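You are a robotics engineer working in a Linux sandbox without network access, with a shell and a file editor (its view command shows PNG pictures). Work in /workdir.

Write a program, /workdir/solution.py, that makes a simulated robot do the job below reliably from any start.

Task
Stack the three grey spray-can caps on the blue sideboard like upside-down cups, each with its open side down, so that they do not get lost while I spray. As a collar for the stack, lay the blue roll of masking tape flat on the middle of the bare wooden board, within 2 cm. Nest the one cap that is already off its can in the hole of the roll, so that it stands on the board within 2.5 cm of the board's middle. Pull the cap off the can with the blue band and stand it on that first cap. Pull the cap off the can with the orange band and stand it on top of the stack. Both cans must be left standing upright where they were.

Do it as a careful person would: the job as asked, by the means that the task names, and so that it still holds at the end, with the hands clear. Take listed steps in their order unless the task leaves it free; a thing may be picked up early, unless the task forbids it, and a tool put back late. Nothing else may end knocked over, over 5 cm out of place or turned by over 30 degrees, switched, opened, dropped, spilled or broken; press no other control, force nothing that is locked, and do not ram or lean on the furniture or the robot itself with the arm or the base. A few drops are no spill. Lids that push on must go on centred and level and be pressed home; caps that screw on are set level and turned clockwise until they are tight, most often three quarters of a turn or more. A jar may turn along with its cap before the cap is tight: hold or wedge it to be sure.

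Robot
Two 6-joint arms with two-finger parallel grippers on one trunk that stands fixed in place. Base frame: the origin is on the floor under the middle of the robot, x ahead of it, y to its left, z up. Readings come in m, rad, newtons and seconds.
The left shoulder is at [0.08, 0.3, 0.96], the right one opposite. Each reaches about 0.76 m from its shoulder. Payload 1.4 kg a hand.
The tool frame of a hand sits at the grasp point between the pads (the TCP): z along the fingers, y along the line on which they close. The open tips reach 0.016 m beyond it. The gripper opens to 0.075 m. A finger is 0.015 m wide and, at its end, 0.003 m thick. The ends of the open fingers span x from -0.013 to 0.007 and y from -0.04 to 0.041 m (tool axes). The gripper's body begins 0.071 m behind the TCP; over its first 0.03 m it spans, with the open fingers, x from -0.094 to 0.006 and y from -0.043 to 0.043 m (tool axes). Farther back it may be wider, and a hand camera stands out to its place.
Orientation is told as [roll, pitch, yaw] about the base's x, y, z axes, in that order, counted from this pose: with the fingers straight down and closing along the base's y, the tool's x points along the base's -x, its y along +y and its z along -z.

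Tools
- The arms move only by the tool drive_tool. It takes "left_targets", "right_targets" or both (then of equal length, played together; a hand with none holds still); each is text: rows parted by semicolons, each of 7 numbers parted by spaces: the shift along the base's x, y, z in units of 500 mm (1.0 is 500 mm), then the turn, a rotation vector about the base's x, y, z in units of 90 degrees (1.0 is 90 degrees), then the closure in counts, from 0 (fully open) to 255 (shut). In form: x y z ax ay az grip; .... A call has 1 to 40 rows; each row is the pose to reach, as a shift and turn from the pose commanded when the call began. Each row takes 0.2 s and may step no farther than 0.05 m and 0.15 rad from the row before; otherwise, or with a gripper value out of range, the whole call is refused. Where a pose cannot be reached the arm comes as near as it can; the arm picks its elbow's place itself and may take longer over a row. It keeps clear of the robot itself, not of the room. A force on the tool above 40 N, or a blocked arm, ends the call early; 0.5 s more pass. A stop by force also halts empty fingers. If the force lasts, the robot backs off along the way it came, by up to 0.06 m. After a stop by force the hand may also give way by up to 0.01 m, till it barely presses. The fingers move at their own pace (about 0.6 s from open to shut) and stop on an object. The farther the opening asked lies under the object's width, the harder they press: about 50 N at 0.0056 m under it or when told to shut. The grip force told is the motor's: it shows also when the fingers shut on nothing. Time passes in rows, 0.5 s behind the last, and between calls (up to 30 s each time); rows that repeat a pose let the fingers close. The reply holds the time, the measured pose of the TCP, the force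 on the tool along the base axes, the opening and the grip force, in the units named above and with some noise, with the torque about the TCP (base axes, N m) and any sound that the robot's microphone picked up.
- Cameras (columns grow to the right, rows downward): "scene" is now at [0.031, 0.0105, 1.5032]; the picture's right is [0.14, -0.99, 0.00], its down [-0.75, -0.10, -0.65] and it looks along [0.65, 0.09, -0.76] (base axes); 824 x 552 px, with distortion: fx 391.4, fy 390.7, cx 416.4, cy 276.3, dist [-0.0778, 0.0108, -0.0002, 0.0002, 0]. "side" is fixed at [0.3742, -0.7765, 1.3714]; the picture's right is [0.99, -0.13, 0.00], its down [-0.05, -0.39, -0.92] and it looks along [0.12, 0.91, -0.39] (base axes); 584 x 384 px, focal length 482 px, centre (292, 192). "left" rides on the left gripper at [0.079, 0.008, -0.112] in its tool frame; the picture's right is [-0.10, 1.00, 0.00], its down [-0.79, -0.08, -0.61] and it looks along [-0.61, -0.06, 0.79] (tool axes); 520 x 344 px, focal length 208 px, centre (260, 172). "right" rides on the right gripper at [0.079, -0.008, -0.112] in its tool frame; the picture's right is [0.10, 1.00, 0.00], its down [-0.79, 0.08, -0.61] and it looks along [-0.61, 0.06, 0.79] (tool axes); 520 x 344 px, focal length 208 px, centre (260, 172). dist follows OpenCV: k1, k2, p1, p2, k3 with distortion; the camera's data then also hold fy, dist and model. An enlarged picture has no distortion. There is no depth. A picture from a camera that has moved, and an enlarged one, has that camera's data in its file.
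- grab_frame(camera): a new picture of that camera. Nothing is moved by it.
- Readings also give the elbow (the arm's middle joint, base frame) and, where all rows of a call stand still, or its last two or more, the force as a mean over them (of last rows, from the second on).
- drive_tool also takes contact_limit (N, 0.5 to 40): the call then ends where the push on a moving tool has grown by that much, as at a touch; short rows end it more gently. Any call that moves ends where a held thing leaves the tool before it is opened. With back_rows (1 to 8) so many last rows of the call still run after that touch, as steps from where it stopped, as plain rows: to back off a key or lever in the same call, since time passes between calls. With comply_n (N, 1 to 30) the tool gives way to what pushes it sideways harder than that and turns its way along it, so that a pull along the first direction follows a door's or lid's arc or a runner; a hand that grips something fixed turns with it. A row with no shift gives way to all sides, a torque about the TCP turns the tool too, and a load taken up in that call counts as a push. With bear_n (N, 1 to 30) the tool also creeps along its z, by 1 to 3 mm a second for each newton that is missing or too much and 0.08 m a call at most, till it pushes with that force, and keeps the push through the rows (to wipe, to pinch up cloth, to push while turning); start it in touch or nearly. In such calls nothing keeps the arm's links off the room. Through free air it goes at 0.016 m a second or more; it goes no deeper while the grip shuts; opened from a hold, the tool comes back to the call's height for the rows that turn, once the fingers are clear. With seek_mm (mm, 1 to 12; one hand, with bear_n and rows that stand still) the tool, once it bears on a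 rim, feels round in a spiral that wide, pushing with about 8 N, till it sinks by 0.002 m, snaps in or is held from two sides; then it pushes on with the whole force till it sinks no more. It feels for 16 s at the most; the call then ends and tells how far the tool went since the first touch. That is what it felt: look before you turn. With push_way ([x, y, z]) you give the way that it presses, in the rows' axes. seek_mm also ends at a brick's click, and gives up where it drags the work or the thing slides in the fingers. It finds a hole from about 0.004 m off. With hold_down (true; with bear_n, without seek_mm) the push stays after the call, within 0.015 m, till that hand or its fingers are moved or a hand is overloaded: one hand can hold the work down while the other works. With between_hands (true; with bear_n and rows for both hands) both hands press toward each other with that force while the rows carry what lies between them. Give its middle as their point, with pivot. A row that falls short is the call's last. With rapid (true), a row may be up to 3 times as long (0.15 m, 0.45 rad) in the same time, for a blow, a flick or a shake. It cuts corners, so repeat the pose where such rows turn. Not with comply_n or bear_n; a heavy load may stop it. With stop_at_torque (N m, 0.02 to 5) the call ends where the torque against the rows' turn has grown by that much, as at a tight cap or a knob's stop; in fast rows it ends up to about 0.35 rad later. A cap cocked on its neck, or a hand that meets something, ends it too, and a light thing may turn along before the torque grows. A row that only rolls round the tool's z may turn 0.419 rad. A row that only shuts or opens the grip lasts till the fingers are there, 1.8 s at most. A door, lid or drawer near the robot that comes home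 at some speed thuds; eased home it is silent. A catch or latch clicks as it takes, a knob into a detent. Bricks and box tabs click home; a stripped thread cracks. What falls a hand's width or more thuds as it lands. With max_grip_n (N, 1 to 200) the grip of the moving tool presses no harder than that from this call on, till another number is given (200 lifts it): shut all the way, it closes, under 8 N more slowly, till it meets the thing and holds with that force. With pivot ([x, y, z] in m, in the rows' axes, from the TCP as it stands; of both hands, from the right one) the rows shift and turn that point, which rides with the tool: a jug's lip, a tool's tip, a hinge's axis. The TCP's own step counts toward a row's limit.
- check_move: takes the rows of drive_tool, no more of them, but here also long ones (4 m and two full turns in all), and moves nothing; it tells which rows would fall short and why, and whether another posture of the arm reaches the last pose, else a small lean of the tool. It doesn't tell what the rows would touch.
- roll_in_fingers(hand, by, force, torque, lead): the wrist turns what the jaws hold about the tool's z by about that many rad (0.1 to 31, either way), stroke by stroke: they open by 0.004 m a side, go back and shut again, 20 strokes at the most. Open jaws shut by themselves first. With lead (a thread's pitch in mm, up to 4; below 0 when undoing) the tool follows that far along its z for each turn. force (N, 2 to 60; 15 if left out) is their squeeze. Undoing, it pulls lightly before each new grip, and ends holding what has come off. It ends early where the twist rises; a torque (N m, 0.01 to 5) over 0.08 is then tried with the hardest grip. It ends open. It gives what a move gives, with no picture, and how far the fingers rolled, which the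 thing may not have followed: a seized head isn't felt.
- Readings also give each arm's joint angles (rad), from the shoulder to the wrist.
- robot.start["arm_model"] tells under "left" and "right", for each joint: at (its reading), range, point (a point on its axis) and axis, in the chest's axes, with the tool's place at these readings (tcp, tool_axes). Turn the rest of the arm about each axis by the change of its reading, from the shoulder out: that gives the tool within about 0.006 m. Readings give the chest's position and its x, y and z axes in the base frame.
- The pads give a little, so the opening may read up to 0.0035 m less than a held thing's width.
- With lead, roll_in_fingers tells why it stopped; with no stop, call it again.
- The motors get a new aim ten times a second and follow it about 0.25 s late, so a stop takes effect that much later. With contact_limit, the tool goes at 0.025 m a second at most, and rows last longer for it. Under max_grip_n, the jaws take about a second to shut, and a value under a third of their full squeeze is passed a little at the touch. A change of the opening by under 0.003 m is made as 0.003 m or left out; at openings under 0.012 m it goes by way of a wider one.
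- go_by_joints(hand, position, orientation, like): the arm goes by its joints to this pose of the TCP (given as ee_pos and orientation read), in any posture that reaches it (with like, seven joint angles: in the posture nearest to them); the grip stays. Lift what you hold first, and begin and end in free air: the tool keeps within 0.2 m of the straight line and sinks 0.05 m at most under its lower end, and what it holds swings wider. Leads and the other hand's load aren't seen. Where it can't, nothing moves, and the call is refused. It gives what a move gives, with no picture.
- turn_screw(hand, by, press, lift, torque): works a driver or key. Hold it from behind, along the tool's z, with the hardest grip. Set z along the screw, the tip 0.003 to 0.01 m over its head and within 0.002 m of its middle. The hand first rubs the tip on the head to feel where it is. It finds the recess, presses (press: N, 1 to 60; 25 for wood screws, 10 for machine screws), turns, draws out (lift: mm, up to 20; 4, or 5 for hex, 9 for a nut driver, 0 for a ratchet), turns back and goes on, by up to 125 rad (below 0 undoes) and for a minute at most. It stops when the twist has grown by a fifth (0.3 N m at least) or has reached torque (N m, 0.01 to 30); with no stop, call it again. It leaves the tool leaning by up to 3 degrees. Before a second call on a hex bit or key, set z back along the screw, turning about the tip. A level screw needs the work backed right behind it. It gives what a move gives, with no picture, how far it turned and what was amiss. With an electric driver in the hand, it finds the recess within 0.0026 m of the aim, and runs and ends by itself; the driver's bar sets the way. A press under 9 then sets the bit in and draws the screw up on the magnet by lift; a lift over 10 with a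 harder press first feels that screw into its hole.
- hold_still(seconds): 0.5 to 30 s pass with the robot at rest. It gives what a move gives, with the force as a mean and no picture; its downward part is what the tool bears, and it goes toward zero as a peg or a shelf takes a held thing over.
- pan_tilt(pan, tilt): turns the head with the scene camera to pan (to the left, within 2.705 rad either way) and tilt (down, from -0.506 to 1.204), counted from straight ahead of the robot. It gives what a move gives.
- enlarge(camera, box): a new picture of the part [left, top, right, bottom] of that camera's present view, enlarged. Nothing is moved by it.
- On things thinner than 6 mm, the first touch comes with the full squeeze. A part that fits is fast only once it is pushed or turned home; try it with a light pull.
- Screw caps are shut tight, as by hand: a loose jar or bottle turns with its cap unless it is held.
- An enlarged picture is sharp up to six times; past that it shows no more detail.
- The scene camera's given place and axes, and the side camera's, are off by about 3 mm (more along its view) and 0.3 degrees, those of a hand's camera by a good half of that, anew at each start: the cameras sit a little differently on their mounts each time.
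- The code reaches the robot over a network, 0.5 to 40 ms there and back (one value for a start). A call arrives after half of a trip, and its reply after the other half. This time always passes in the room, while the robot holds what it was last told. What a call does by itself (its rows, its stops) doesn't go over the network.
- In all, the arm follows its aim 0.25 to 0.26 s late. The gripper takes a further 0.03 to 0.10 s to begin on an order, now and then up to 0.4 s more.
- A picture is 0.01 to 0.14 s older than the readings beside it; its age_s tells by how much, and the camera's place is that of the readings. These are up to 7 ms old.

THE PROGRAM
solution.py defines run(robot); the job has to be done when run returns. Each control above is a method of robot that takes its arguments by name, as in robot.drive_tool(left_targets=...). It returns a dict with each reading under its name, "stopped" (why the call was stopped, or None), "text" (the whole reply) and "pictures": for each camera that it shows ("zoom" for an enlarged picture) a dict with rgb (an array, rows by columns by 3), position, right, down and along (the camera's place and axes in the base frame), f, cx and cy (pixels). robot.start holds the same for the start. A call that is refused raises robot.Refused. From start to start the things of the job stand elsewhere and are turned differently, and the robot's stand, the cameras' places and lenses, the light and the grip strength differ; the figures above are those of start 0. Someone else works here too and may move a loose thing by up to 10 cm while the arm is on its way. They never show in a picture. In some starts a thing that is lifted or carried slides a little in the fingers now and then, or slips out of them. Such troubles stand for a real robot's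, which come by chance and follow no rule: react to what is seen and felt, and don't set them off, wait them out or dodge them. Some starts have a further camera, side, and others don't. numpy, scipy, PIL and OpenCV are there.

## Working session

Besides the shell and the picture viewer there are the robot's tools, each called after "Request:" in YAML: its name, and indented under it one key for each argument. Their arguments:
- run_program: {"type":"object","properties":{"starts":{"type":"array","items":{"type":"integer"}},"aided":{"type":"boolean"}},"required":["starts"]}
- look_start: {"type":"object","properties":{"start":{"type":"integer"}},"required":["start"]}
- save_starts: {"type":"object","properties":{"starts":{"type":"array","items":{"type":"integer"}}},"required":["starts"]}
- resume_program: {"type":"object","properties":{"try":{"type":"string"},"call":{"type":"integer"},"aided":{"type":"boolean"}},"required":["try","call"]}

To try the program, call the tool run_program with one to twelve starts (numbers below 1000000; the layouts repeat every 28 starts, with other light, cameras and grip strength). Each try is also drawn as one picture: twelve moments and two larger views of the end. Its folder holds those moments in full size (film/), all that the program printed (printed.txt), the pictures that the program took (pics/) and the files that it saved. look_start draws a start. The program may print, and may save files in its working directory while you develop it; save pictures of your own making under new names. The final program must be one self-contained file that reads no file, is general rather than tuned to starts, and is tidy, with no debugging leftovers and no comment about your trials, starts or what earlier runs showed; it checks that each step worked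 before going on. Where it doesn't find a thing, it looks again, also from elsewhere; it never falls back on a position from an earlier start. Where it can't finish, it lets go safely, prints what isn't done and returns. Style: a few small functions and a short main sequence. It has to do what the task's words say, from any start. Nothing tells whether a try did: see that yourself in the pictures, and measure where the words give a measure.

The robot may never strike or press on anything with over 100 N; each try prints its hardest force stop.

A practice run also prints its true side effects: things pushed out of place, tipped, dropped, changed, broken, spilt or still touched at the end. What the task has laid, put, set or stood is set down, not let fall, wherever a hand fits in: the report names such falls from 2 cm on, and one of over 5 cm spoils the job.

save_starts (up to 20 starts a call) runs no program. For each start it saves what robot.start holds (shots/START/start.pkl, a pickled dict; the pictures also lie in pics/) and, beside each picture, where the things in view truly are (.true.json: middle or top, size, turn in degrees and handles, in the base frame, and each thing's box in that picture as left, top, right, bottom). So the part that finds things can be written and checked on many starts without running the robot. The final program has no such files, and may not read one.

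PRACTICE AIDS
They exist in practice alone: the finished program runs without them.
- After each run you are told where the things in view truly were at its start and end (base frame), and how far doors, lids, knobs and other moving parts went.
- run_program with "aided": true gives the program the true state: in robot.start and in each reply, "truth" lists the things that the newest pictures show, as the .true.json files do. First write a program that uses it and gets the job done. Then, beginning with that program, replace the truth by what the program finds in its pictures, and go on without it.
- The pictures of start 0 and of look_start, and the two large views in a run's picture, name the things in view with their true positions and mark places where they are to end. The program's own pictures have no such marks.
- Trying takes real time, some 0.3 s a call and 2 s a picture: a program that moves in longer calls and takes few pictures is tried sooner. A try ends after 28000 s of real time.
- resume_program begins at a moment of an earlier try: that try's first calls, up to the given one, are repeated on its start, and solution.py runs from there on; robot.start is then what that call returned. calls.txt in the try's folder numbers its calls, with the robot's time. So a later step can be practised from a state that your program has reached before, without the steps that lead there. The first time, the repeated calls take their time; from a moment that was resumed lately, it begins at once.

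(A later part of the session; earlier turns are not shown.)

```bash
cd /workdir && ls && wc -l parts/*.py && cat parts/a_geo.py parts/b_vision.py
```

```text
__pycache__
camerr.pkl
ctl.py
dev.py
dev2.py
e1.py
e2.py
e3.py
e4.py
ed.py
geo0.py
harness.py
kin.py
lg.sh
lib_truth.py
mont.py
parts
parts_v1
parts_v2
pics
runs
shots
solution.py
start0
stub_cal.py
stub_look.py
stub_main.py
t1.py
t10.py
t11.py
t12.py
t12b.py
t13.py
t14.py
t15.py
t16.py
t17.py
t18.py
t19.py
t2.py
t20.py
t21.py
t22.py
t23.py
t3.py
t4.py
t5.py
t6.py
t7.py
t8.py
t9.py
vis0.py
   98 parts/a_geo.py
  218 parts/b_vision.py
  225 parts/c_survey.py
  268 parts/d_arm.py
  125 parts/e_plan.py
  394 parts/f_job.py
 1328 total
from contextlib import suppress
from itertools import product

import cv2
import numpy as np
from scipy.spatial.transform import Rotation

UP = np.array([0.0, 0.0, 1.0])
TABLE = 0.80
CAP_R, CAP_H = 0.033, 0.0512
CAN_RIM, CAN_H = 0.1474, 0.179
TAPE_R, HOLE_R, TAPE_H = 0.056, 0.038, 0.025
BOARD_HALF, BOARD_H = np.array([0.095, 0.065]), 0.018
OPEN = 0.075


class Trouble(Exception):
    """A step did not go as planned."""


# ---------------------------------------------------------------- geometry

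def norm(v):
    return np.linalg.norm(v, axis=-1)


def unit(v):
    return v / np.maximum(norm(v), 1e-9)[..., None]


def dot(a, b):
    return (a * b).sum(-1, keepdims=True)


def flat(v):
    return v * np.array([1.0, 1.0, 0.0])


def clipped(v, most):
    return unit(v) * min(norm(v), most)


def turn(vector):
    return Rotation.from_rotvec(vector.reshape(-1, 3)).as_matrix().reshape(vector.shape + (3,))


def rotvec(matrix):
    return Rotation.from_matrix(matrix).as_rotvec()


def swing(a, b):
    """The least turn that takes the direction a to b."""
    axis = np.cross(a, b)
    return turn(unit(axis) * np.arctan2(norm(axis), a @ b))


def tool_axes(yaw, tilt):
    """Tool axes (columns): fingers close level, point along yaw, raised from straight down by tilt."""
    yaw, tilt = np.broadcast_arrays(yaw, tilt)
    c, s, ct, st = np.cos(yaw), np.sin(yaw), np.cos(tilt), np.sin(tilt)
    return np.stack([np.stack([-c * ct, -s * ct, -st], -1), np.stack([-s, c, 0 * c], -1),
                     np.stack([c * st, s * st, -ct], -1)], -1)


class Pose:
    """A place and three axes; the arrays may hold many poses."""

    def __init__(self, p=(0, 0, 0), R=np.eye(3)):
        self.p, self.R = np.asarray(p, float), R

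    def __mul__(self, other):
        return Pose(self.p + (self.R @ other.p[..., None])[..., 0], self.R @ other.R)

    def __add__(self, shift):
        return Pose(self.p + shift, self.R)

    def __getitem__(self, i):
        return Pose(self.p[i], self.R[i])

    def inverse(self):
        return Pose(-self.R.T @ self.p, self.R.T)

    def apply(self, points):
        return self.p[..., None, :] + points @ np.swapaxes(self.R, -1, -2)

    def toward(self, other, shares):
        shares = np.asarray(shares)[:, None]
        return Pose(self.p + shares * (other.p - self.p), turn(shares * rotvec(other.R @ self.R.T)) @ self.R)


def ring(radius, height, n=72):
    a = np.arange(n) * 2 * np.pi / n
    return np.c_[radius * np.cos(a), radius * np.sin(a), np.full(n, height)]


def lathe(profile):
    return np.vstack([ring(radius, height) for radius, height in profile])


# ---------------------------------------------------------------- seeing

class Shape:
    """A convex body over its foot, with circles round its side (belts) and on its top (crowns), or a set of wires.

    Only what lies between the heights shown counts; collar is where the roll lies round or under a cap."""

    def __init__(self, hull, belts=(), crowns=(), wires=(), shown=(-1, 1), collar=None):
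        self.hull, self.belts, self.crowns, self.wires = hull, belts, crowns, wires
        self.shown, self.collar = shown, collar
        self.radius, self.height = norm(hull[:, :2]).max(), hull[:, 2].max()
        self.middle = self.height / 2 * UP

    def post(self, foot):
        """The body as an upright cylinder: x, y, radius and top."""
        return np.array([[*foot[:2], self.radius, foot[2] + self.height]])

    def hides(self, points, eye):
        """Which points lie in or behind the body, taken as a round post; all are counted from its foot."""
        rays = points - eye
        enter = np.maximum((self.height - eye[2]) / np.minimum(rays[:, 2:], -1e-6), 0)
        nearest = np.clip(-dot(flat(rays), eye) / dot(flat(rays), rays), enter, 1)
        return (enter[:, 0] < 1) & (norm(flat(eye + nearest * rays)) < self.radius + 0.002)


CAP_PROFILE = [(0.0327, 0)] + [(0.0276 + 0.0046 * np.cos(a), CAP_H - 0.0046 * (1 - np.sin(a)))
                               for a in np.radians([0, 30, 60, 90])]
CAP = Shape(lathe(CAP_PROFILE))
CAN = Shape(lathe([(0.0325, 0)] + [(r, z + CAN_RIM) for r, z in CAP_PROFILE]), belts=[(0.0327, CAN_RIM)])
BARE_CAN = Shape(lathe([(0.0325, 0), (0.0325, CAN_RIM), (0.008, CAN_H)]))
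CAN_BODY = Shape(CAN.hull, shown=(-1, CAN_RIM - 0.004))
CAN_TOP = Shape(CAN.hull, CAN.belts, shown=(CAN_RIM - 0.01, 1))
CANS = (CAN, BARE_CAN)
TAPE = Shape(lathe([(TAPE_R, 0), (TAPE_R, TAPE_H)]), crowns=[(0.041, TAPE_H)])
BOARD = Shape(np.array([[*(BOARD_HALF * (x, y)), z] for x in (-1, 1) for y in (-1, 1) for z in (0, BOARD_H)]))
FINGER_EDGES = [[(-0.0371, 0, -0.03), (-0.0135, 0, 0.006)], [(0.0075, 0.0019, 0.013), (0.0075, 0.0053, -0.006)],
                [(0.0075, 0.0077, -0.016), (0.0075, 0.0178, -0.04)]]
FINGER_WIRES = [np.add(edge, [0, OPEN / 2, 0]) * [1, way, 1] for edge in FINGER_EDGES for way in (-1, 1)]
FINGERS = Shape(np.vstack(FINGER_WIRES), wires=FINGER_WIRES)


class View:
    """A picture with its camera; moved is a known correction of the camera's place."""

    def __init__(self, reply, moved=Pose()):
        picture, = reply["pictures"].values()
        axes = np.array([picture["right"], picture["down"], picture["along"]], float).T
        self.camera = moved * Pose(picture["position"], axes)
        self.f = np.array([picture["f"], picture.get("fy", picture["f"])])
        self.centre = np.array([picture["cx"], picture["cy"]])
        self.dist = picture.get("dist", np.zeros(5))
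        self.rgb = np.asarray(picture["rgb"])
        self.size = np.array(self.rgb.shape[1::-1])
        lab = cv2.cvtColor(self.rgb.astype(np.float32) / 255, cv2.COLOR_RGB2Lab)
        self.lab = cv2.GaussianBlur(lab * np.float32([1, 2, 2]), (0, 0), 1.0)
        self.screens = []

    def project(self, points):
        d = (points - self.camera.p) @ self.camera.R
        q = np.clip(d[..., :2] / np.maximum(d[..., 2:], 0.01), -4, 4)
        r2 = np.minimum(dot(q, q), 2.5)
        return q * (1 + self.dist[0] * r2 + self.dist[1] * r2 ** 2) * self.f + self.centre

    def read(self, image, pixels):
        """Values of an image of this view's size at any array of pixels."""
        at = (pixels - 0.5).astype(np.float32).reshape(-1, pixels.shape[-2], 2)
        values = np.concatenate([cv2.remap(image, at[i:i + 30000], None, cv2.INTER_LINEAR,
                                           borderMode=cv2.BORDER_REPLICATE) for i in range(0, len(at), 30000)])
        return values.reshape(pixels.shape[:-1] + image.shape[2:])

    def lightness(self, points):
        return np.median(self.read(self.lab, self.project(points))[:, 0])

    def silhouette(self, points, grow=2):
        mask = np.zeros(self.rgb.shape[:2], np.uint8)
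        cv2.fillConvexPoly(mask, cv2.convexHull(self.project(points).astype(np.int32)), 1)
        return cv2.dilate(mask, np.ones((2 * grow + 1,) * 2, np.uint8))

    def screen(self, corners, covers=lambda points: True):
        """Notes a convex body that hides what it overlaps in the picture."""
        mask = self.silhouette(corners)
        self.screens.append(lambda points: (self.read(mask, self.project(points)) > 0) & covers(points))

    def screen_by(self, shape, pose):
        """Notes an upright round thing, which hides what lies in it or behind it."""
        self.screens.append(lambda points: shape.hides(points - pose.p, self.camera.p - pose.p))

    def shows(self, points):
        pixels = self.project(points)
        seen = ((pixels > 4) & (pixels < self.size - 4)).all(-1)
        for hides in self.screens:
            seen &= ~hides(points)
        return seen

    def grain(self):
        """The direction of edges as cosine and sine of twice the angle; short where there is no edge."""
        gx, gy = (cv2.Sobel(self.lab, -1, *order) / 8 for order in ((1, 0), (0, 1)))
        xx, yy, xy = (cv2.GaussianBlur((a * b).sum(2), (0, 0), 0.8) for a, b in ((gx, gx), (gy, gy), (gx, gy)))
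        return np.dstack([xx - yy, 2 * xy]) / (xx + yy + 1.0)[..., None]


def resample(view, pose, loop, step):
    """Evenly spaced points on a closed line of a body, with the line's normals in the picture."""
    loop = np.vstack([loop, loop[:1]])
    pixels = view.project(pose.apply(loop))
    length = np.r_[0, np.cumsum(norm(np.diff(pixels, axis=0)) + 1e-9)]
    at = np.arange(step / 2, length[-1], step)
    i = np.searchsorted(length, at) - 1
    depth = np.maximum((pose.apply(loop) - view.camera.p) @ view.camera.R[:, 2], 0.01)
    a, b = (length[i + 1] - at) / depth[i], (at - length[i]) / depth[i + 1]
    points = (a[:, None] * loop[i] + b[:, None] * loop[i + 1]) / (a + b)[:, None]
    return points, unit(pixels[i + 1] - pixels[i])[:, ::-1] * [1, -1]


def outline(view, shape, pose, step=3):
    """The points of a body at which the view should show an edge, and the edge's normals."""
    eye = pose.inverse().apply(view.camera.p[None])[0]
    order = cv2.convexHull(view.project(pose.apply(shape.hull)).astype(np.float32), returnPoints=False)[:, 0]
    parts = [resample(view, pose, loop, step) for loop in shape.wires or [shape.hull[order]]]
    parts += [resample(view, pose, ring(r, z), step) for r, z in shape.crowns if eye[2] > z + 0.01]
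    for r, z in shape.belts:
        points, normals = resample(view, pose, ring(r, z), step)
        near = points[:, :2] @ eye[:2] > 1.5 * r * r
        parts.append((points[near], normals[near]))
    points, normals = (np.vstack(part) for part in zip(*parts))
    seen = view.shows(pose.apply(points)) & (points[:, 2] > shape.shown[0]) & (points[:, 2] < shape.shown[1])
    if shape.collar is None:
        return points[seen], normals[seen]
    seen &= ~TAPE.hides(points - shape.collar, eye - shape.collar)
    more, more_normals = outline(view, TAPE, pose * Pose(shape.collar), step)
    clear = ~shape.hides(more + shape.collar, eye)
    return np.vstack([points[seen], more[clear] + shape.collar]), np.vstack([normals[seen], more_normals[clear]])


def doubled(normals):
    return np.c_[normals[:, 0] ** 2 - normals[:, 1] ** 2, 2 * normals[:, 0] * normals[:, 1]]


def find_edges(view, pixels, normals, reach):
    """How far along each normal the best edge lies, and how strong it is."""
    s = np.arange(-reach - 1, reach + 1.01, 0.5)
    colours = view.read(view.lab, pixels[:, None] + s[:, None] * normals[:, None])
    slope, s = norm(colours[:, 4:] - colours[:, :-4]), s[2:-2]
    peak = np.zeros_like(slope)
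    peak[:, 1:-1] = (slope[:, 1:-1] >= slope[:, :-2]) & (slope[:, 1:-1] >= slope[:, 2:])
    worth = peak * slope / (slope + 4) * np.exp(-(s / reach) ** 2)
    k, i = np.clip(worth.argmax(1), 1, len(s) - 2), np.arange(len(pixels))
    a, b, c = slope[i, k - 1], slope[i, k], slope[i, k + 1]
    return s[k] + 0.25 * np.clip((a - c) / np.minimum(a - 2 * b + c, -1e-6), -2, 2), b * peak[i, k]


def nudge(shape, pose, change):
    """The pose after a shift and a turn about the body's middle."""
    R = turn(change[3:]) @ pose.R
    return Pose(pose.p + change[:3] + (pose.R - R) @ shape.middle, R)


def refine(view, shape, guess, doubt, shift):
    """Draws the shifted outline onto the nearest edges; doubt is how unsure each of the six freedoms is."""
    change = np.r_[shift, 0, 0, 0] / doubt
    for reach in (6, 5, 4, 3, 3, 2, 2):
        points, normals = outline(view, shape, nudge(shape, guess, change * doubt))
        if len(points) < 20:
            break

        def along_normals(x):
            return dot(view.project(nudge(shape, guess, x * doubt).apply(points)), normals)[:, 0]

        pixels = view.project(nudge(shape, guess, change * doubt).apply(points))
        gaps, strength = find_edges(view, pixels, normals, reach)
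        J = np.array([(along_normals(change + 0.01 * e) - along_normals(change)) / 0.01 for e in np.eye(6)]).T
        step = np.zeros(6)
        for _ in range(4):
            weight = strength ** 2 / (strength ** 2 + 6) / (1 + ((gaps - J @ step) / (reach / 4)) ** 2)
            step = np.linalg.solve(J.T @ (J * weight[:, None]) + np.eye(6), J.T @ (weight * gaps) - change)
        change += step
    return nudge(shape, guess, change * doubt)


def agreement(view, shape, pose, grain):
    """The share of the outline that lies on edges of the right direction."""
    points, normals = outline(view, shape, pose)
    if len(points) < 30:
        return 0.0
    pixels = view.project(pose.apply(points))
    gaps, strength = find_edges(view, pixels, normals, 3)
    parallel = dot(view.read(grain, pixels), doubled(normals))[:, 0]
    return np.mean((abs(gaps) < 1.2) & (strength > 1.5) & (parallel > 0.25))


def fit(view, shape, guess, doubt, shifts=np.zeros((1, 3))):
    """The pose of a body near a guess and how well it agrees with the picture; shifts are tried first."""
    grain = view.grain()
    points, normals = outline(view, shape, guess, step=6)
    if len(points) < 15:
        return guess, 0.0
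    points = guess.apply(points).astype(np.float32)
    score = np.concatenate([(view.read(grain, view.project(points + some[:, None])) * doubled(normals)).sum((1, 2))
                            for some in np.array_split(shifts, len(shifts) // 3000 + 1)])
    score = score / len(points) - 2 * norm(shifts)
    found = []
    for _ in range(4):
        shift = shifts[score.argmax()]
        score[norm(shifts - shift) < 0.006] = -np.inf
        pose = refine(view, shape, guess, np.array(doubt), shift)
        found.append((pose, agreement(view, shape, pose, grain)))
        if found[-1][1] > 0.85 or np.isinf(score).all():
            break
    return max(found, key=lambda result: result[1])


def lattice(axes, spans, steps):
    """Shifts within a span each way along the given axes."""
    grid = np.meshgrid(*[np.arange(-round(span / step), round(span / step) + 1) * step
                         for span, step in zip(spans, steps)])
    return np.stack(grid, -1).reshape(-1, len(spans)) @ np.array(axes, float)
```

```bash
cd /workdir && cat parts/c_survey.py parts/d_arm.py
```

```text
# ---------------------------------------------------------------- finding the things

# Colours as log(red / green) and log(blue / green) beyond those of the sideboard's top, and their spread.
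COLOURS = {"top": (0, 0, 0.07), "grey": (0.18, -0.05, 0.06), "wood": (0.34, -0.36, 0.1),
           "blue": (-0.17, 0.45, 0.2), "orange": (0.75, -0.9, 0.3)}
ALONG_TOP = [[1, 0, 0], [0, 1, 0]]
SLIDING = [0.01, 0.01, 0.001, 1e-6, 1e-6, 1e-6]
TURNING = [0.01, 0.01, 0.001, 1e-6, 1e-6, 0.15]
FREE = [0.02, 0.02, 0.02, 0.06, 0.06, 0.06]
UNTURNED = [0.02, 0.02, 0.02, 1e-6, 1e-6, 1e-6]


def colour_maps(view):
    log = np.log(cv2.GaussianBlur(view.rgb.astype(np.float32), (0, 0), 0.7) + 4)
    tone = np.dstack([log[..., 0] - log[..., 1], log[..., 2] - log[..., 1], log[..., 1]])
    middle = lattice(ALONG_TOP, [0.12, 0.3], [0.01, 0.01]) + [0.55, 0, TABLE]
    tone -= np.median(view.read(tone, view.project(middle)), 0)
    maps = {name: np.exp(-0.5 * (norm(tone[..., :2] - np.float32([a, b])) / spread) ** 2)
            for name, (a, b, spread) in COLOURS.items()}
    maps["grey"] *= tone[..., 2] > -0.55
    maps["vivid"] = np.float32(abs(tone[..., 0] - COLOURS["grey"][0]) > 0.45)
    return maps


def front(radius, heights):
    """Points on the side of a round thing that faces the robot."""
    return np.vstack([ring(radius, z, 12)[4:9] for z in heights])


def rectangle(half, height):
    share = np.linspace(-1, 1, 5)
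    return np.array([[*(half * corner), height] for s in share for corner in ((s, 1), (s, -1), (1, s), (-1, s))])


def probes_for(name):
    """Where a thing shows a colour, and where it does not: (points, colour, shown)."""
    if name == "board":
        return [(rectangle(BOARD_HALF - 0.008, BOARD_H), "wood", True),
                (rectangle(BOARD_HALF + 0.025, BOARD_H), "wood", False)]
    if name == "tape":
        return [(ring(0.049, TAPE_H, 16), "blue", True), (ring(0.025, TAPE_H, 8), "blue", False),
                (ring(0.08, TAPE_H, 12), "blue", False)]
    if name == "cap":
        return [(np.vstack([ring(0.024, CAP_H, 8), front(CAP_R, [0.012, 0.03])]), "grey", True),
                (ring(0.065, CAP_H / 2, 12), "grey", False)]
    return [(front(CAP_R, [CAN_RIM - 0.006]), name, True), (front(CAP_R, [CAN_RIM + 0.012]), name, False),
            (front(0.028, [0.01, 0.05, 0.09]), "top", False), (front(0.05, [0]), "top", True)]


class World:
    """What the head camera has shown of the things on the sideboard."""

    def __init__(self, robot):
        self.robot = robot
        self.board = self.tape = self.front = None
        self.cans, self.capped, self.stack, self.loose, self.clutter = {}, {}, [], [], []
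        self.homes, self.lay_bys, self.has_bearings, self.attempt = {}, {}, False, 0

    def glance(self):
        """A new picture of the whole top."""
        pan, tilt = [(0, 0.9), (0.25, 0.8), (-0.25, 1.0)][self.attempt % 3]
        self.robot.pan_tilt(pan=pan, tilt=tilt)
        self.view = View(self.robot.grab_frame(camera="scene"))
        self.maps = colour_maps(self.view)
        self.unexplained = (self.maps["top"] < 0.1).astype(np.uint8)

    def close_up(self, shape, pose):
        pixels = self.view.project(pose.apply(shape.hull))
        width = min(max(1.5 * np.ptp(pixels[:, 0]), 2.2 * np.ptp(pixels[:, 1]), 190), self.view.size[0])
        half = np.array([width / 2, width / 3])
        middle = np.clip((pixels.min(0) + pixels.max(0)) / 2, half, self.view.size - half)
        return View(self.robot.enlarge(camera="scene", box=[int(v) for v in np.r_[middle - half, middle + half]]))

    def ground(self, places):
        """The given places, set on the sideboard or on the board."""
        places = flat(places) + TABLE * UP
        if self.board is not None:
            on_board = (abs((places - self.board.p) @ self.board.R)[..., :2] < BOARD_HALF).all(-1)
            places = places + on_board[..., None] * BOARD_H * UP
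        return places

    def candidates(self, name, count=4):
        """The poses at which the picture's colours suit a thing best."""
        step, yaws = (0.01, np.arange(0, np.pi, 0.13)) if name == "board" else (0.005, [0])
        places = lattice(ALONG_TOP, [0.26, 0.55], [step, step]) + [0.55, 0, TABLE]
        places = places if name == "board" else self.ground(places)
        score = np.ones((len(places), len(yaws)))
        for i, yaw in enumerate(yaws):
            for points, colour, shown in probes_for(name):
                pixels = self.view.project(places[:, None] + points @ turn(yaw * UP).T)
                share = self.view.read(self.maps[colour], pixels).mean(1)
                score[:, i] *= share if shown else 1 - share
        for _ in range(count):
            i, j = np.unravel_index(score.argmax(), score.shape)
            if score[i, j] < 0.12:
                return
            score[norm(places - places[i]) < 0.04] = 0
            yield Pose(places[i], turn(yaws[j] * UP))

    def can_shape(self, name):
        return CAN if self.capped[name] else BARE_CAN

    def bodies(self):
        known = [(TAPE, self.tape)] if self.tape else []
        known += [(self.can_shape(name), can) for name, can in self.cans.items()]
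        return known + [(CAP, cap) for cap in self.stack + self.loose]

    def screen(self, view, shape, pose):
        """Leaves out of a view what other things hide of a thing."""
        for other, place in self.bodies():
            if shape is BOARD or norm(flat(place.p - pose.p)) > 0.025 or {shape, other} == {TAPE, CAP}:
                view.screen_by(other, place)

    def measure(self, shape, guess, doubt=SLIDING, view=None):
        """Fits a thing of known height in an enlarged picture."""
        view = view or self.close_up(shape, guess)
        view.screens = []
        self.screen(view, shape, guess)
        pose, match = fit(view, shape, guess, doubt, lattice(ALONG_TOP, [0.026, 0.02], [0.001, 0.001]))
        ray = pose.p + shape.middle - view.camera.p
        return pose + ray * (guess.p[2] - pose.p[2]) / ray[2], match

    def erase(self, shape, pose):
        """Takes the colours of a thing that is accounted for out of the search."""
        rest = 1 - self.view.silhouette(pose.apply(shape.hull))
        for colour in ("grey", "blue", "orange"):
            self.maps[colour] *= rest
        self.unexplained &= rest

    def find_board(self):
        for guess in [self.board] * bool(self.board) + list(self.candidates("board")):
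            view, fits = self.close_up(BOARD, guess), []
            for yaw in (0, 0.07, -0.07, 0.14, -0.14):
                fits.append(self.measure(BOARD, guess * Pose(R=turn(yaw * UP)), TURNING, view))
                if fits[-1][1] > 0.8:
                    break
            board, match = max(fits, key=lambda result: result[1])
            if match > 0.6:
                self.board = board
                return
        raise Trouble("the board was not found")

    def find(self, name, shape):
        for guess in self.candidates(name):
            pose, match = self.measure(shape, guess)
            if match > 0.55:
                return pose
        raise Trouble(f"the {name} was not found")

    def find_can(self, name):
        self.cans.pop(name, None)
        for guess in self.candidates(name):
            view = self.close_up(CAN, guess)
            can, match = self.measure(CAN_BODY, guess, view=view)
            if match > 0.5:
                cap, match = self.measure(CAP, can + CAN_RIM * UP, view=view)
                self.capped[name] = match > 0.6
                self.cans[name] = cap + -CAN_RIM * UP if self.capped[name] else can
                return self.erase(self.can_shape(name), can)
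        raise Trouble(f"the can with the {name} band was not found")

    def find_stack(self):
        """The caps that stand in the roll, from the lowest up."""
        expected, self.stack = len(self.stack), []
        view = self.close_up(CAN, self.tape)
        for level in (2, 1, 0):
            top, match = self.measure(CAP, self.tape + level * CAP_H * UP, view=view)
            grey = self.view.read(self.maps["grey"], self.view.project(top.apply(ring(0.015, CAP_H, 12)))).mean()
            clear = match > (0.55 if 0 < level < expected else 0.72) and grey > 0.15
            if clear and norm(flat(top.p - self.tape.p)) < 0.012 + 0.008 * level:
                self.stack = [top + below * CAP_H * UP for below in range(-level, 1)]
                break
        for cap in self.stack:
            self.erase(CAP, cap)

    def missing_caps(self):
        return 3 - len(self.stack) - len(self.loose) - sum(self.capped.values())

    def find_loose(self):
        """The caps that are neither stacked nor on a can; their greys darken in the order of the stack."""
        self.loose = []
        with suppress(Trouble):
            while self.missing_caps() > 0:
                self.loose.append(self.find("cap", CAP))
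                self.erase(CAP, self.loose[-1])
        self.loose.sort(key=lambda cap: -self.view.lightness(cap.apply(ring(0.015, CAP_H, 12))))

    def find_clutter(self):
        """Posts for whatever else is there: coloured things as high as the picture allows, plain patches flat."""
        self.front = min(thing.p[0] for thing in [self.tape, *self.loose, *self.cans.values()])
        places = lattice(ALONG_TOP, [0.24, 0.54], [0.03, 0.03]) + [0.54, 0, TABLE]
        places = places[(places[:, 0] > self.front - 0.03) & (places[:, 0] < self.board.p[0])]
        column = np.arange(0.005, 0.17, 0.015)[:, None] * UP
        solid = cv2.morphologyEx(self.unexplained, cv2.MORPH_OPEN, np.ones((5, 5), np.uint8))
        pixels = self.view.project(places[:, None] + column)
        filled = np.cumprod(self.view.read(solid, pixels), 1)
        vivid = (filled * self.view.read(self.maps["vivid"], pixels)).max(1) > 0.5
        heights = np.where(vivid, 0.015 * filled.sum(1), 0.02 * filled[:, 0])
        self.clutter = [(*place[:2], 0.02, TABLE + height) for place, height in zip(places, heights) if height > 0]

    def survey(self):
        self.glance()
        self.find_board()
        self.tape = self.find("tape", TAPE)
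        self.find_stack()
        self.erase(TAPE, self.tape)
        for name in ("orange", "blue"):
            self.find_can(name)
        self.find_loose()
        self.erase(BOARD, self.board)
        if not self.clutter and not self.missing_caps():
            self.find_clutter()

    def is_bare(self, places, radius):
        """Whether the head camera has shown nothing but the sideboard's top round these places."""
        return self.view.read(self.maps["top"], self.view.project(places[:, None] + ring(radius, 0, 16))).min(1) > 0.1

    def posts(self, without=()):
        """All things as upright cylinders (x, y, radius, top), but for those that stand at the given poses."""
        posts = [shape.post(pose.p)[0] for shape, pose in self.bodies()
                 if not any(norm(pose.p - other.p) < 1e-6 for other in without)]
        tiles = self.board.apply(lattice(ALONG_TOP, [0.06, 0.03], [0.06, 0.03]))
        return np.array(posts + [(*tile[:2], 0.042, TABLE + BOARD_H) for tile in tiles] + self.clutter)


# ---------------------------------------------------------------- the arms

UPPER_ARM, FOREARM = 0.264, 0.2522
LINK_RADII = [0.045, 0.045, 0.05, 0.038, 0.034, 0.035, 0.036, 0.038, 0.04, 0.042]
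FINGER = [(-0.006, 0.012, -0.059, 0.016), (-0.032, 0.012, -0.059, 0.016), (-0.058, 0.012, -0.059, 0.016),
          (-0.082, 0.012, -0.06, 0.016), (-0.003, 0.008, -0.032, 0.012), (-0.028, 0.008, -0.034, 0.012),
          (-0.001, 0.003, -0.01, 0.009), (-0.017, 0.003, -0.01, 0.009), (-0.002, 0, 0.008, 0.009)]
JOINT_DOUBT = np.array([0.015, 0.035, 0.035, 0.04, 0.04, 0.04])


def shoulder_axis(side):
    return np.array([0.06, 0.3 * side, 0.96])


def hand_balls(side, opening):
    """Balls (x, y, z, radius) in tool axes that cover, first, the camera, then the wrist and, last, the fingers."""
    balls = [(0.086, 0.009 * side, -0.122, 0.016), (-0.1, 0, -0.165, 0.04)]
    balls += [(x, 0.1 * x * side, -0.127, 0.008) for x in (0.008, 0.032, 0.056)]
    balls += [(-0.044, 0, z, 0.032) for z in (-0.115, -0.145, -0.175, -0.205)]
    balls += [(x, y, -0.085, 0.02) for x in (-0.012, -0.044, -0.076) for y in (-0.03, 0, 0.03)]
    return np.array(balls + [(x, way * (opening / 2 + y), z, r) for way in (-1, 1) for x, y, z, r in FINGER])


class Posture:
    """An arm at tool poses: its joints' angles, a point on each axis, these axes, and the reach that is left (m)."""

    def __init__(self, side, tool):
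        x, y, z = (tool.R[..., i] for i in range(3))
        cross = tool.p - 0.0445 * x - 0.1655 * z
        out = unit(flat(cross - shoulder_axis(side)))
        across = np.cross(UP, out)
        link = unit(z - dot(z, across) * across)
        swivel = np.cross(across, link)
        shoulder, wrist = shoulder_axis(side) + 0.02 * out, cross - 0.0746 * link
        span = norm(wrist - shoulder)[..., None]

        def lean(v):
            return np.arctan2(dot(v, out), v[..., 2:])

        def corner(a, b, opposite):
            return np.arccos(np.clip((a ** 2 + b ** 2 - opposite ** 2) / (2 * a * b), -1, 1))

        rise = lean(wrist - shoulder) - corner(span, UPPER_ARM, FOREARM)
        bend = np.pi + 0.24 - corner(UPPER_ARM, FOREARM, span)
        pitch = lean(link) % (2 * np.pi) - rise - bend
        aside, roll = -np.arcsin(dot(z, across)), -np.arctan2(dot(swivel, y), dot(swivel, x))
        elbow = shoulder + UPPER_ARM * (np.sin(rise) * out + np.cos(rise) * UP)
        spare = [1.536 + rise, 3.054 - bend, 1.536 - abs(pitch), 1.53 - abs(aside), 2.06 - abs(roll)]
        self.angles = np.concatenate([np.arctan2(out[..., 1:2], out[..., :1]), rise, bend, pitch, aside, roll], -1)
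        self.points = np.stack([shoulder - 0.02 * out, shoulder, elbow, wrist, cross, cross], -2)
        self.axes = np.stack([UP + 0 * z, across, across, across, swivel, z], -2)
        self.slack = np.minimum(UPPER_ARM + FOREARM - span, 0.1 * np.minimum.reduce(spare))[..., 0]


def gap_to_posts(centres, radii, posts):
    centres, posts = centres.astype(np.float32)[..., None], posts.astype(np.float32).T
    aside = np.hypot(centres[..., 0, :] - posts[0], centres[..., 1, :] - posts[1]) - posts[2]
    above = centres[..., 2, :] - posts[3]
    gap = np.hypot(np.maximum(aside, 0), np.maximum(above, 0)) + np.minimum(np.maximum(aside, above), 0)
    return (gap.min(-1) - radii).min(-1)


def gap_to_balls(centres, radii, others, other_radii):
    squares = dot(centres, centres) + dot(others, others).T - 2 * centres @ others.T
    return ((np.sqrt(np.maximum(squares, 0)) - other_radii).min(-1) - radii).min(-1)


class Arm:
    """One arm. Its true pose is its reading, corrected by its joints' offsets and by its camera's last sight."""

    def __init__(self, robot, world, name):
        self.robot, self.world, self.name, self.side = robot, world, name, 1 if name == "left" else -1
        self.other = None
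        self.note(robot.start)
        self.forget()
        self.command, self.width, self.mount = self.reading, OPEN, np.zeros(3)
        self.held = self.held_at = self.way = None

    def forget(self):
        self.offsets, self.certainty, self.correction = np.zeros(6), np.diag(JOINT_DOUBT ** -2), Pose()

    def note(self, reply):
        R = Rotation.from_euler("xyz", reply[self.name + "_orientation"]).as_matrix() @ np.diag([-1.0, 1, -1])
        self.reading, self.opening = Pose(reply[self.name + "_ee_pos"], R), reply[self.name + "_opening"]

    def bent(self, tool, offsets):
        """The tool pose after small turns of the joints."""
        arm = Posture(self.side, tool)
        turns = offsets[:, None] * arm.axes
        return Pose(tool.p + np.cross(turns, tool.p[..., None, :] - arm.points).sum(-2), turn(turns.sum(-2)) @ tool.R)

    @property
    def pose(self):
        return self.bent(self.reading, self.offsets) * self.correction

    def read_as(self, tool):
        """The reading at which the tool truly has this pose."""
        return self.bent(tool * self.correction.inverse(), -self.offsets)

    def balls(self, tool):
        """Balls that cover the arm at the given tool poses, and the reach that is left there."""
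        arm = Posture(self.side, self.read_as(tool))
        shoulder, elbow, wrist = (arm.points[..., i:i + 1, :] for i in (1, 2, 3))
        hand = hand_balls(self.side, self.width if self.held is None else self.opening)
        centres = [shoulder + np.c_[[0.53, 0.76, 1]] * (elbow - shoulder),
                   wrist + np.c_[0:0.95:7j] * (elbow - wrist), tool.apply(hand[:, :3])]
        off_trunk = (centres[2][..., 0, ::2] - [0.17, 0.98]).max(-1)
        return np.concatenate(centres, -2), np.r_[LINK_RADII, hand[:, 3]], np.minimum(arm.slack, off_trunk)

    def rows_to(self, commands, step):
        rows = [self.command]
        for command in commands:
            way = max(norm(command.p - rows[-1].p), norm(rotvec(command.R @ rows[-1].R.T)) / 4)
            count = max(int(np.ceil(way / step)), 1)
            rows += list(rows[-1].toward(command, np.arange(1, count + 1) / count))
        return rows[1:]

    def row_text(self, row):
        numbers = np.r_[(row.p - self.command.p) / 0.5, rotvec(row.R @ self.command.R.T) / (np.pi / 2)]
        return " ".join(f"{v:.5f}" for v in numbers) + f" {round(255 * (1 - self.width / OPEN))}"

    def follow(self, poses, step=0.03):
        """Moves the tool through the given true poses, keeping the lead that bears a can."""
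        lead = self.reading.inverse() * self.command if self.held in CANS else Pose()
        drive({self: self.rows_to([self.read_as(pose) * lead for pose in poses], step)})
        if norm(self.miss(poses[-1])[0]) > 0.04:
            raise Trouble(f"the {self.name} arm did not get there")

    def shift(self, by, twist=np.zeros(3), step=0.012):
        drive({self: self.rows_to([Pose(self.command.p + by, turn(twist) @ self.command.R)], step)})

    def miss(self, pose):
        """The shift and the turn that are still wanting to a pose, less what is too small a turn to be seen."""
        twist = rotvec(pose.R @ self.pose.R.T)
        return pose.p - self.pose.p, twist - clipped(twist, 0.012)

    def settle(self, pose, tolerance=0.001):
        """Goes to a pose and leads the command on until the soft joints have followed."""
        gain = 1
        for _ in range(12):
            before, (miss, twist) = self.pose, self.miss(pose)
            if norm(miss) < tolerance and norm(twist) < 8 * tolerance:
                return
            if norm(self.command.p - self.reading.p) > (0.075 if self.held in CANS else 0.035):
                raise Trouble(f"the {self.name} arm is held up")
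            self.shift(miss + (gain - 1) * np.clip(miss, -0.003, 0.003), twist)
            gain = 2 if norm(self.pose.p - before.p) < 0.3 * norm(miss) else 1
        if norm(self.miss(pose)[0]) > 0.008:
            raise Trouble(f"the {self.name} arm does not get there")

    def touch_down(self, pose, seen=False):
        """Sinks to a pose; unless the ground there was seen, it goes on until the load stands by itself."""
        stalled, start, rest = 0, self.pose.p[2], None
        for _ in range(60):
            before, (miss, twist) = self.pose.p[2], self.miss(pose)
            if seen and -miss[2] < 0.002:
                return
            self.shift(0.5 * flat(miss) - (0.002 if seen and -miss[2] < 0.007 else 0.003) * UP, 0.5 * twist)
            stalled = stalled + 1 if before - self.pose.p[2] < 0.0007 else 0
            push = self.reading.p[2] - self.command.p[2]
            if not (stalled and rest):
                rest = self.command if push > 0 else None
            near = -miss[2] < (0.004 if start - before > 0.003 else 0.001)
            if rest and stalled >= 2 and (near or push > 0.02):
                return drive({self: self.rows_to([rest], 0.012)})
        raise Trouble(f"the {self.name} hand found nothing to stand its load on")

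    def grip(self, width, force=200):
        self.width = width
        drive({self: [self.command]}, max_grip_n=force)

    def calibrate(self):
        """Finds how the camera sits on its mount from where it shows the open fingers."""
        view = View(self.robot.grab_frame(camera=self.name), self.reading.inverse())
        seen, match = fit(view, FINGERS, Pose(), [0.003] * 3 + [1e-6] * 3,
                          lattice(np.eye(3), [0.005] * 3, [0.001] * 3))
        if match > 0.7:
            self.mount = -seen.p

    def view(self):
        view = View(self.robot.grab_frame(camera=self.name), self.pose * Pose(self.mount) * self.reading.inverse())
        tool, half = self.pose, self.opening / 2
        view.screen(tool.apply(np.array([(x, y, z) for x in (-0.094, 0.01) for y in (-0.05, 0.05) for z in (-0.06, -0.1)])))
        for way in (-1, 1):
            finger = [(0.01, 0, 0.017), (-0.01, 0, 0.017), (0.01, 0.005, 0.017), (0.011, 0, -0.07),
                      (-0.06, 0, -0.06), (0.011, 0.028, -0.07), (0.011, 0.028, -0.05), (-0.06, 0.028, -0.06)]
            view.screen(tool.apply((np.array(finger) + [0, half, 0]) * [1, way, 1]),
                        lambda points, way=way: way * (points - tool.p) @ tool.R[:, 1] > half + 0.002)
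        return view

    def spot(self, view, shape, guess, span, doubt=FREE):
        ray = unit(guess.p + shape.middle - view.camera.p)
        across = unit(np.cross(ray, view.camera.R[:, 1]))
        grain = 0.009 * norm(guess.p + shape.middle - view.camera.p)
        shifts = lattice([across, np.cross(ray, across), ray], [span, span, 0.8 * span], [grain, grain, 4 * grain])
        return fit(view, shape, guess, doubt, shifts)

    def look_at(self, shape, pose, span):
        """Where a standing thing seems to be from this hand; a can shows too little of itself to tell its lean."""
        view = self.view()
        self.world.screen(view, shape, pose)
        if self.held:
            view.screen((self.pose * self.held_at).apply(self.held.hull))
        seen, match = self.spot(view, shape, pose, span, UNTURNED if shape.height > CAN_RIM else FREE)
        if match < 0.55:
            match = fit(view, shape, seen, FREE)[1]
        if match < 0.55 or norm(seen.p - pose.p) > 1.5 * span:
            raise Trouble(f"the {self.name} hand does not see the thing where it was")
        return seen

    def learn(self, shape, pose):
        """Improves the joints' offsets by a look at a thing that stands at a known place."""
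        seen = self.look_at(shape, pose, 0.045)
        arm = Posture(self.side, self.reading)
        noise = np.array([0.004, 0.004, 0.004, 0.017, 0.017])
        effect = np.c_[np.cross(arm.axes, seen.p - arm.points), np.cross(arm.axes, UP)[:, :2]] / noise
        self.certainty += effect @ effect.T
        self.offsets += np.linalg.solve(self.certainty, effect @ (np.r_[pose.p - seen.p, -seen.R[:2, 2]] / noise))

    def sight(self, shape, pose, span=0.012):
        """Corrects the arm's pose by a thing that stands at a known place; returns how far the tool was off."""
        seen, before = self.look_at(shape, pose, span), self.pose
        true = Pose(pose.p, swing(seen.R[:, 2], pose.R[:, 2])) * Pose(-seen.p) * before
        self.correction = self.correction * before.inverse() * true
        return norm(true.p - before.p)

    def check_hold(self, span=0.012):
        """Measures how the held thing lies in the fingers."""
        shape = self.held
        if shape is CAP:
            across, squeeze = self.held_at.R[1], min(self.opening + 0.0004 - 2 * CAP_R, 0) / (2 * CAP_R)
            shape = Shape(CAP.hull + squeeze * dot(CAP.hull, across) * across)
        view, fits = self.view(), []
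        for pivot in (0, 0.25, -0.25, 0.5, -0.5):
            fits.append(self.spot(view, shape, self.pose * Pose(R=turn(np.array([0, pivot, 0]))) * self.held_at, span))
            if fits[-1][1] > 0.65 or self.held in CANS:
                break
        seen, match = max(fits, key=lambda result: result[1])
        if match < 0.55:
            raise Trouble(f"the {self.name} hand does not see what it holds")
        seen = self.pose.inverse() * seen
        if shape.height > 2 * CAP_H:
            seen = seen + (self.held_at.p @ self.held_at.R[:, 2] - seen.p @ seen.R[:, 2]) * seen.R[:, 2]
        self.held_at = seen


def drive(moves, **options):
    """Plays rows of commanded poses for one arm or both."""
    arm = next(iter(moves))
    count = max(map(len, moves.values()))
    for first in range(0, count, 40):
        rows = {one: (rows + rows[-1:] * count)[first:min(first + 40, count)] for one, rows in moves.items()}
        reply = arm.robot.drive_tool(**{one.name + "_targets": "; ".join(map(one.row_text, rows[one])) for one in rows},
                                     **options)
        leads = {one: one.command.p - one.reading.p for one in rows}
        for one in (arm, arm.other):
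            one.note(reply)
        short = "out of reach" in reply["text"]
        for one in rows:
            if "commanded pose is now the measured" in reply["text"]:
                one.command = one.reading
            else:
                one.command = one.reading + leads[one] if short or reply["stopped"] else rows[one][-1]
        if reply["stopped"]:
            raise Trouble(reply["stopped"])
        if short:
            return
```

```bash
cd /workdir && cat parts/e_plan.py
```

```text
# ---------------------------------------------------------------- planning

def level_pose(numbers):
    """Tool poses from rows of x, y, z, yaw and tilt."""
    return Pose(numbers[..., :3], tool_axes(numbers[..., 3], numbers[..., 4]))


def level_numbers(pose):
    ahead = np.cross(pose.R[:, 1], UP)
    return np.r_[pose.p, np.arctan2(ahead[1], ahead[0]), np.arctan2(pose.R[:, 2] @ ahead, -pose.R[2, 2])]


def heading(arm, place):
    return np.arctan2(*(place - shoulder_axis(arm.side))[1::-1])


def backed(pose, back, up):
    """The tool pose, drawn back level along its fingers and lifted."""
    return pose + (up * UP - back * np.cross(pose.R[..., 1], UP))


def crowding(gap):
    """The cost of passing something this closely."""
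    return 30 * np.maximum(0.03 - gap, 0) + 200 * np.maximum(0.012 - gap, 0) + 1000 * np.maximum(-gap, 0)


def straining(slack):
    return 15 * np.maximum(0.04 - slack, 0) + 100 * np.maximum(0.02 - slack, 0) + 2000 * np.maximum(0.009 - slack, 0)


def pose_cost(arm, tool, posts, other=None, own=None):
    """How bad tool poses are for reach and room; own are posts that only the fingers may touch."""
    centres, radii, slack = arm.balls(tool)
    body, body_radii = centres[..., :-2 * len(FINGER), :], radii[:-2 * len(FINGER)]
    gaps = [gap_to_posts(centres, radii, posts), (body[..., 2] - body_radii).min(-1) - TABLE + 0.01]
    if other is not None:
        gaps.append(gap_to_balls(centres, radii, *other))
    if own is not None:
        gaps.append(gap_to_posts(body, body_radii, own) + 0.012)
    return sum(map(crowding, gaps)) + straining(slack)


class Site:
    """A place at which a hand takes or leaves a thing, with the cost of each tilt and its best yaw."""

    def __init__(self, arm, grip, foot, posts, own=None, other=None, facing=None, leeway=60, stages=None):
        self.arm, self.grip, self.foot = arm, grip, foot
        turns = np.radians(np.arange(-leeway, leeway + 1, 5))
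        yaws = turns + (heading(arm, foot) if facing is None else facing)
        tool = grip.pose(foot, yaws, grip.tilts[:, None])
        cost = np.maximum.reduce([pose_cost(arm, backed(tool, *stage), posts, other, own)
                                  for stage in [(0, 0), *(stages or grip.stages)]])
        cost += 0.4 * abs(turns - (0, 0, 0.45, -0.45)[arm.world.attempt % 4])
        self.costs, self.yaws = cost.min(1), yaws[cost.argmin(1)]

    def pose(self, choice):
        return self.grip.pose(self.foot, self.yaws[choice], self.grip.tilts[choice])


def cheapest(plans):
    return min(plans, key=lambda plan: plan[0])


def agree_on(*sites):
    """The cost and the tool poses of the one tilt that suits all sites best."""
    grip = sites[0].grip
    costs = sum(site.costs for site in sites) + 0.5 * abs(grip.tilts - grip.best_tilt)
    return costs.min(), [site.pose(costs.argmin()) for site in sites]


class Grip:
    """How a thing is held: the TCP's height over its foot and its offset from its axis, and the way in."""

    def __init__(self, height, tilts, best_tilt, stages, aside=0.0, width=OPEN, force=20, holds=(0.05, 0.07), back=0.0):
        self.height, self.aside, self.back, self.stages = height, aside, back, stages
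        self.tilts, self.best_tilt = np.radians(np.arange(tilts[0], tilts[1] + 1, 2)), np.radians(best_tilt)
        self.width, self.force, self.holds = width, force, holds

    def pose(self, foot, yaw, tilt):
        R = tool_axes(yaw, tilt)
        return backed(Pose(foot + self.aside * R[..., 1], R), self.back, self.height)


def passage_cost(arm, numbers):
    """How bad it is to pass through poses, for the arm and for what it holds."""
    tool, posts = level_pose(numbers), arm.world.posts()
    cost = pose_cost(arm, tool, posts, arm.other.balls(arm.other.pose)[:2]) + crowding(tool.p[..., 2] - TABLE - 0.02)
    if arm.held:
        load = (tool * arm.held_at).apply(ring(arm.held.radius - 0.01, 0.01, 8))
        cost += crowding(gap_to_posts(load, 0.012, posts)) + crowding(load[..., 2].min(-1) - TABLE - 0.005)
    return cost


def improve_stops(arm, stops, random):
    """Shifts the stops between the ends of a way at random, as long as that makes it better."""
    spread = np.array([0.08, 0.08, 0.08, 0.25, 0 if arm.held else 0.15])
    for scale in (1, 1, 0.6, 0.4, 0.25, 0.15):
        ways = np.repeat(stops[None], 60, 0)
        ways[1:, 1:-1] += scale * spread * random.normal(size=(59, 2, 5)) * (random.random((59, 2, 5)) < 0.6)
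        legs = np.diff(ways, axis=1)
        cost = passage_cost(arm, ways[:, :-1, None] + np.c_[0.125:1:8j] * legs[:, :, None])
        stops = ways[(norm(legs * [1, 1, 1, 0.15, 0.15]) * (1 + 10 * cost.mean(2))).sum(1).argmin()]
    return stops


def route(arm, goal, random=np.random.default_rng(0)):
    """Tool poses that lead to the goal round all things and the other arm."""
    start, end = level_numbers(arm.pose), level_numbers(goal)
    for height, share in [(0, 0.25), (0.15, 0.1), (0.06, 0.25), (0.25, 0), (0, 0.33)]:
        stops = start + np.c_[[0, share, 1 - share, 1]] * (end - start)
        stops[1:3, 2] = np.maximum(stops[1:3, 2], min(start[2], end[2]) + height)
        stops = improve_stops(arm, stops, random)
        numbers = np.vstack([np.linspace(a, b, int(norm((b - a) * [1, 1, 1, 0.25, 0.25]) / 0.024) + 1, endpoint=False)
                             for a, b in zip(stops, stops[1:])] + [end])
        cost = passage_cost(arm, numbers)
        if cost.max() < max(cost[0], cost[-1]) + 1.2:
            return list(level_pose(numbers[1:-1])) + [goal]
    raise Trouble(f"there is no clear way for the {arm.name} arm")


def travel(arm, goal, step=0.03):
    """Takes the hand elsewhere, where its camera's last sight no longer holds."""
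    arm.correction = Pose()
    arm.follow(route(arm, goal), step)
```

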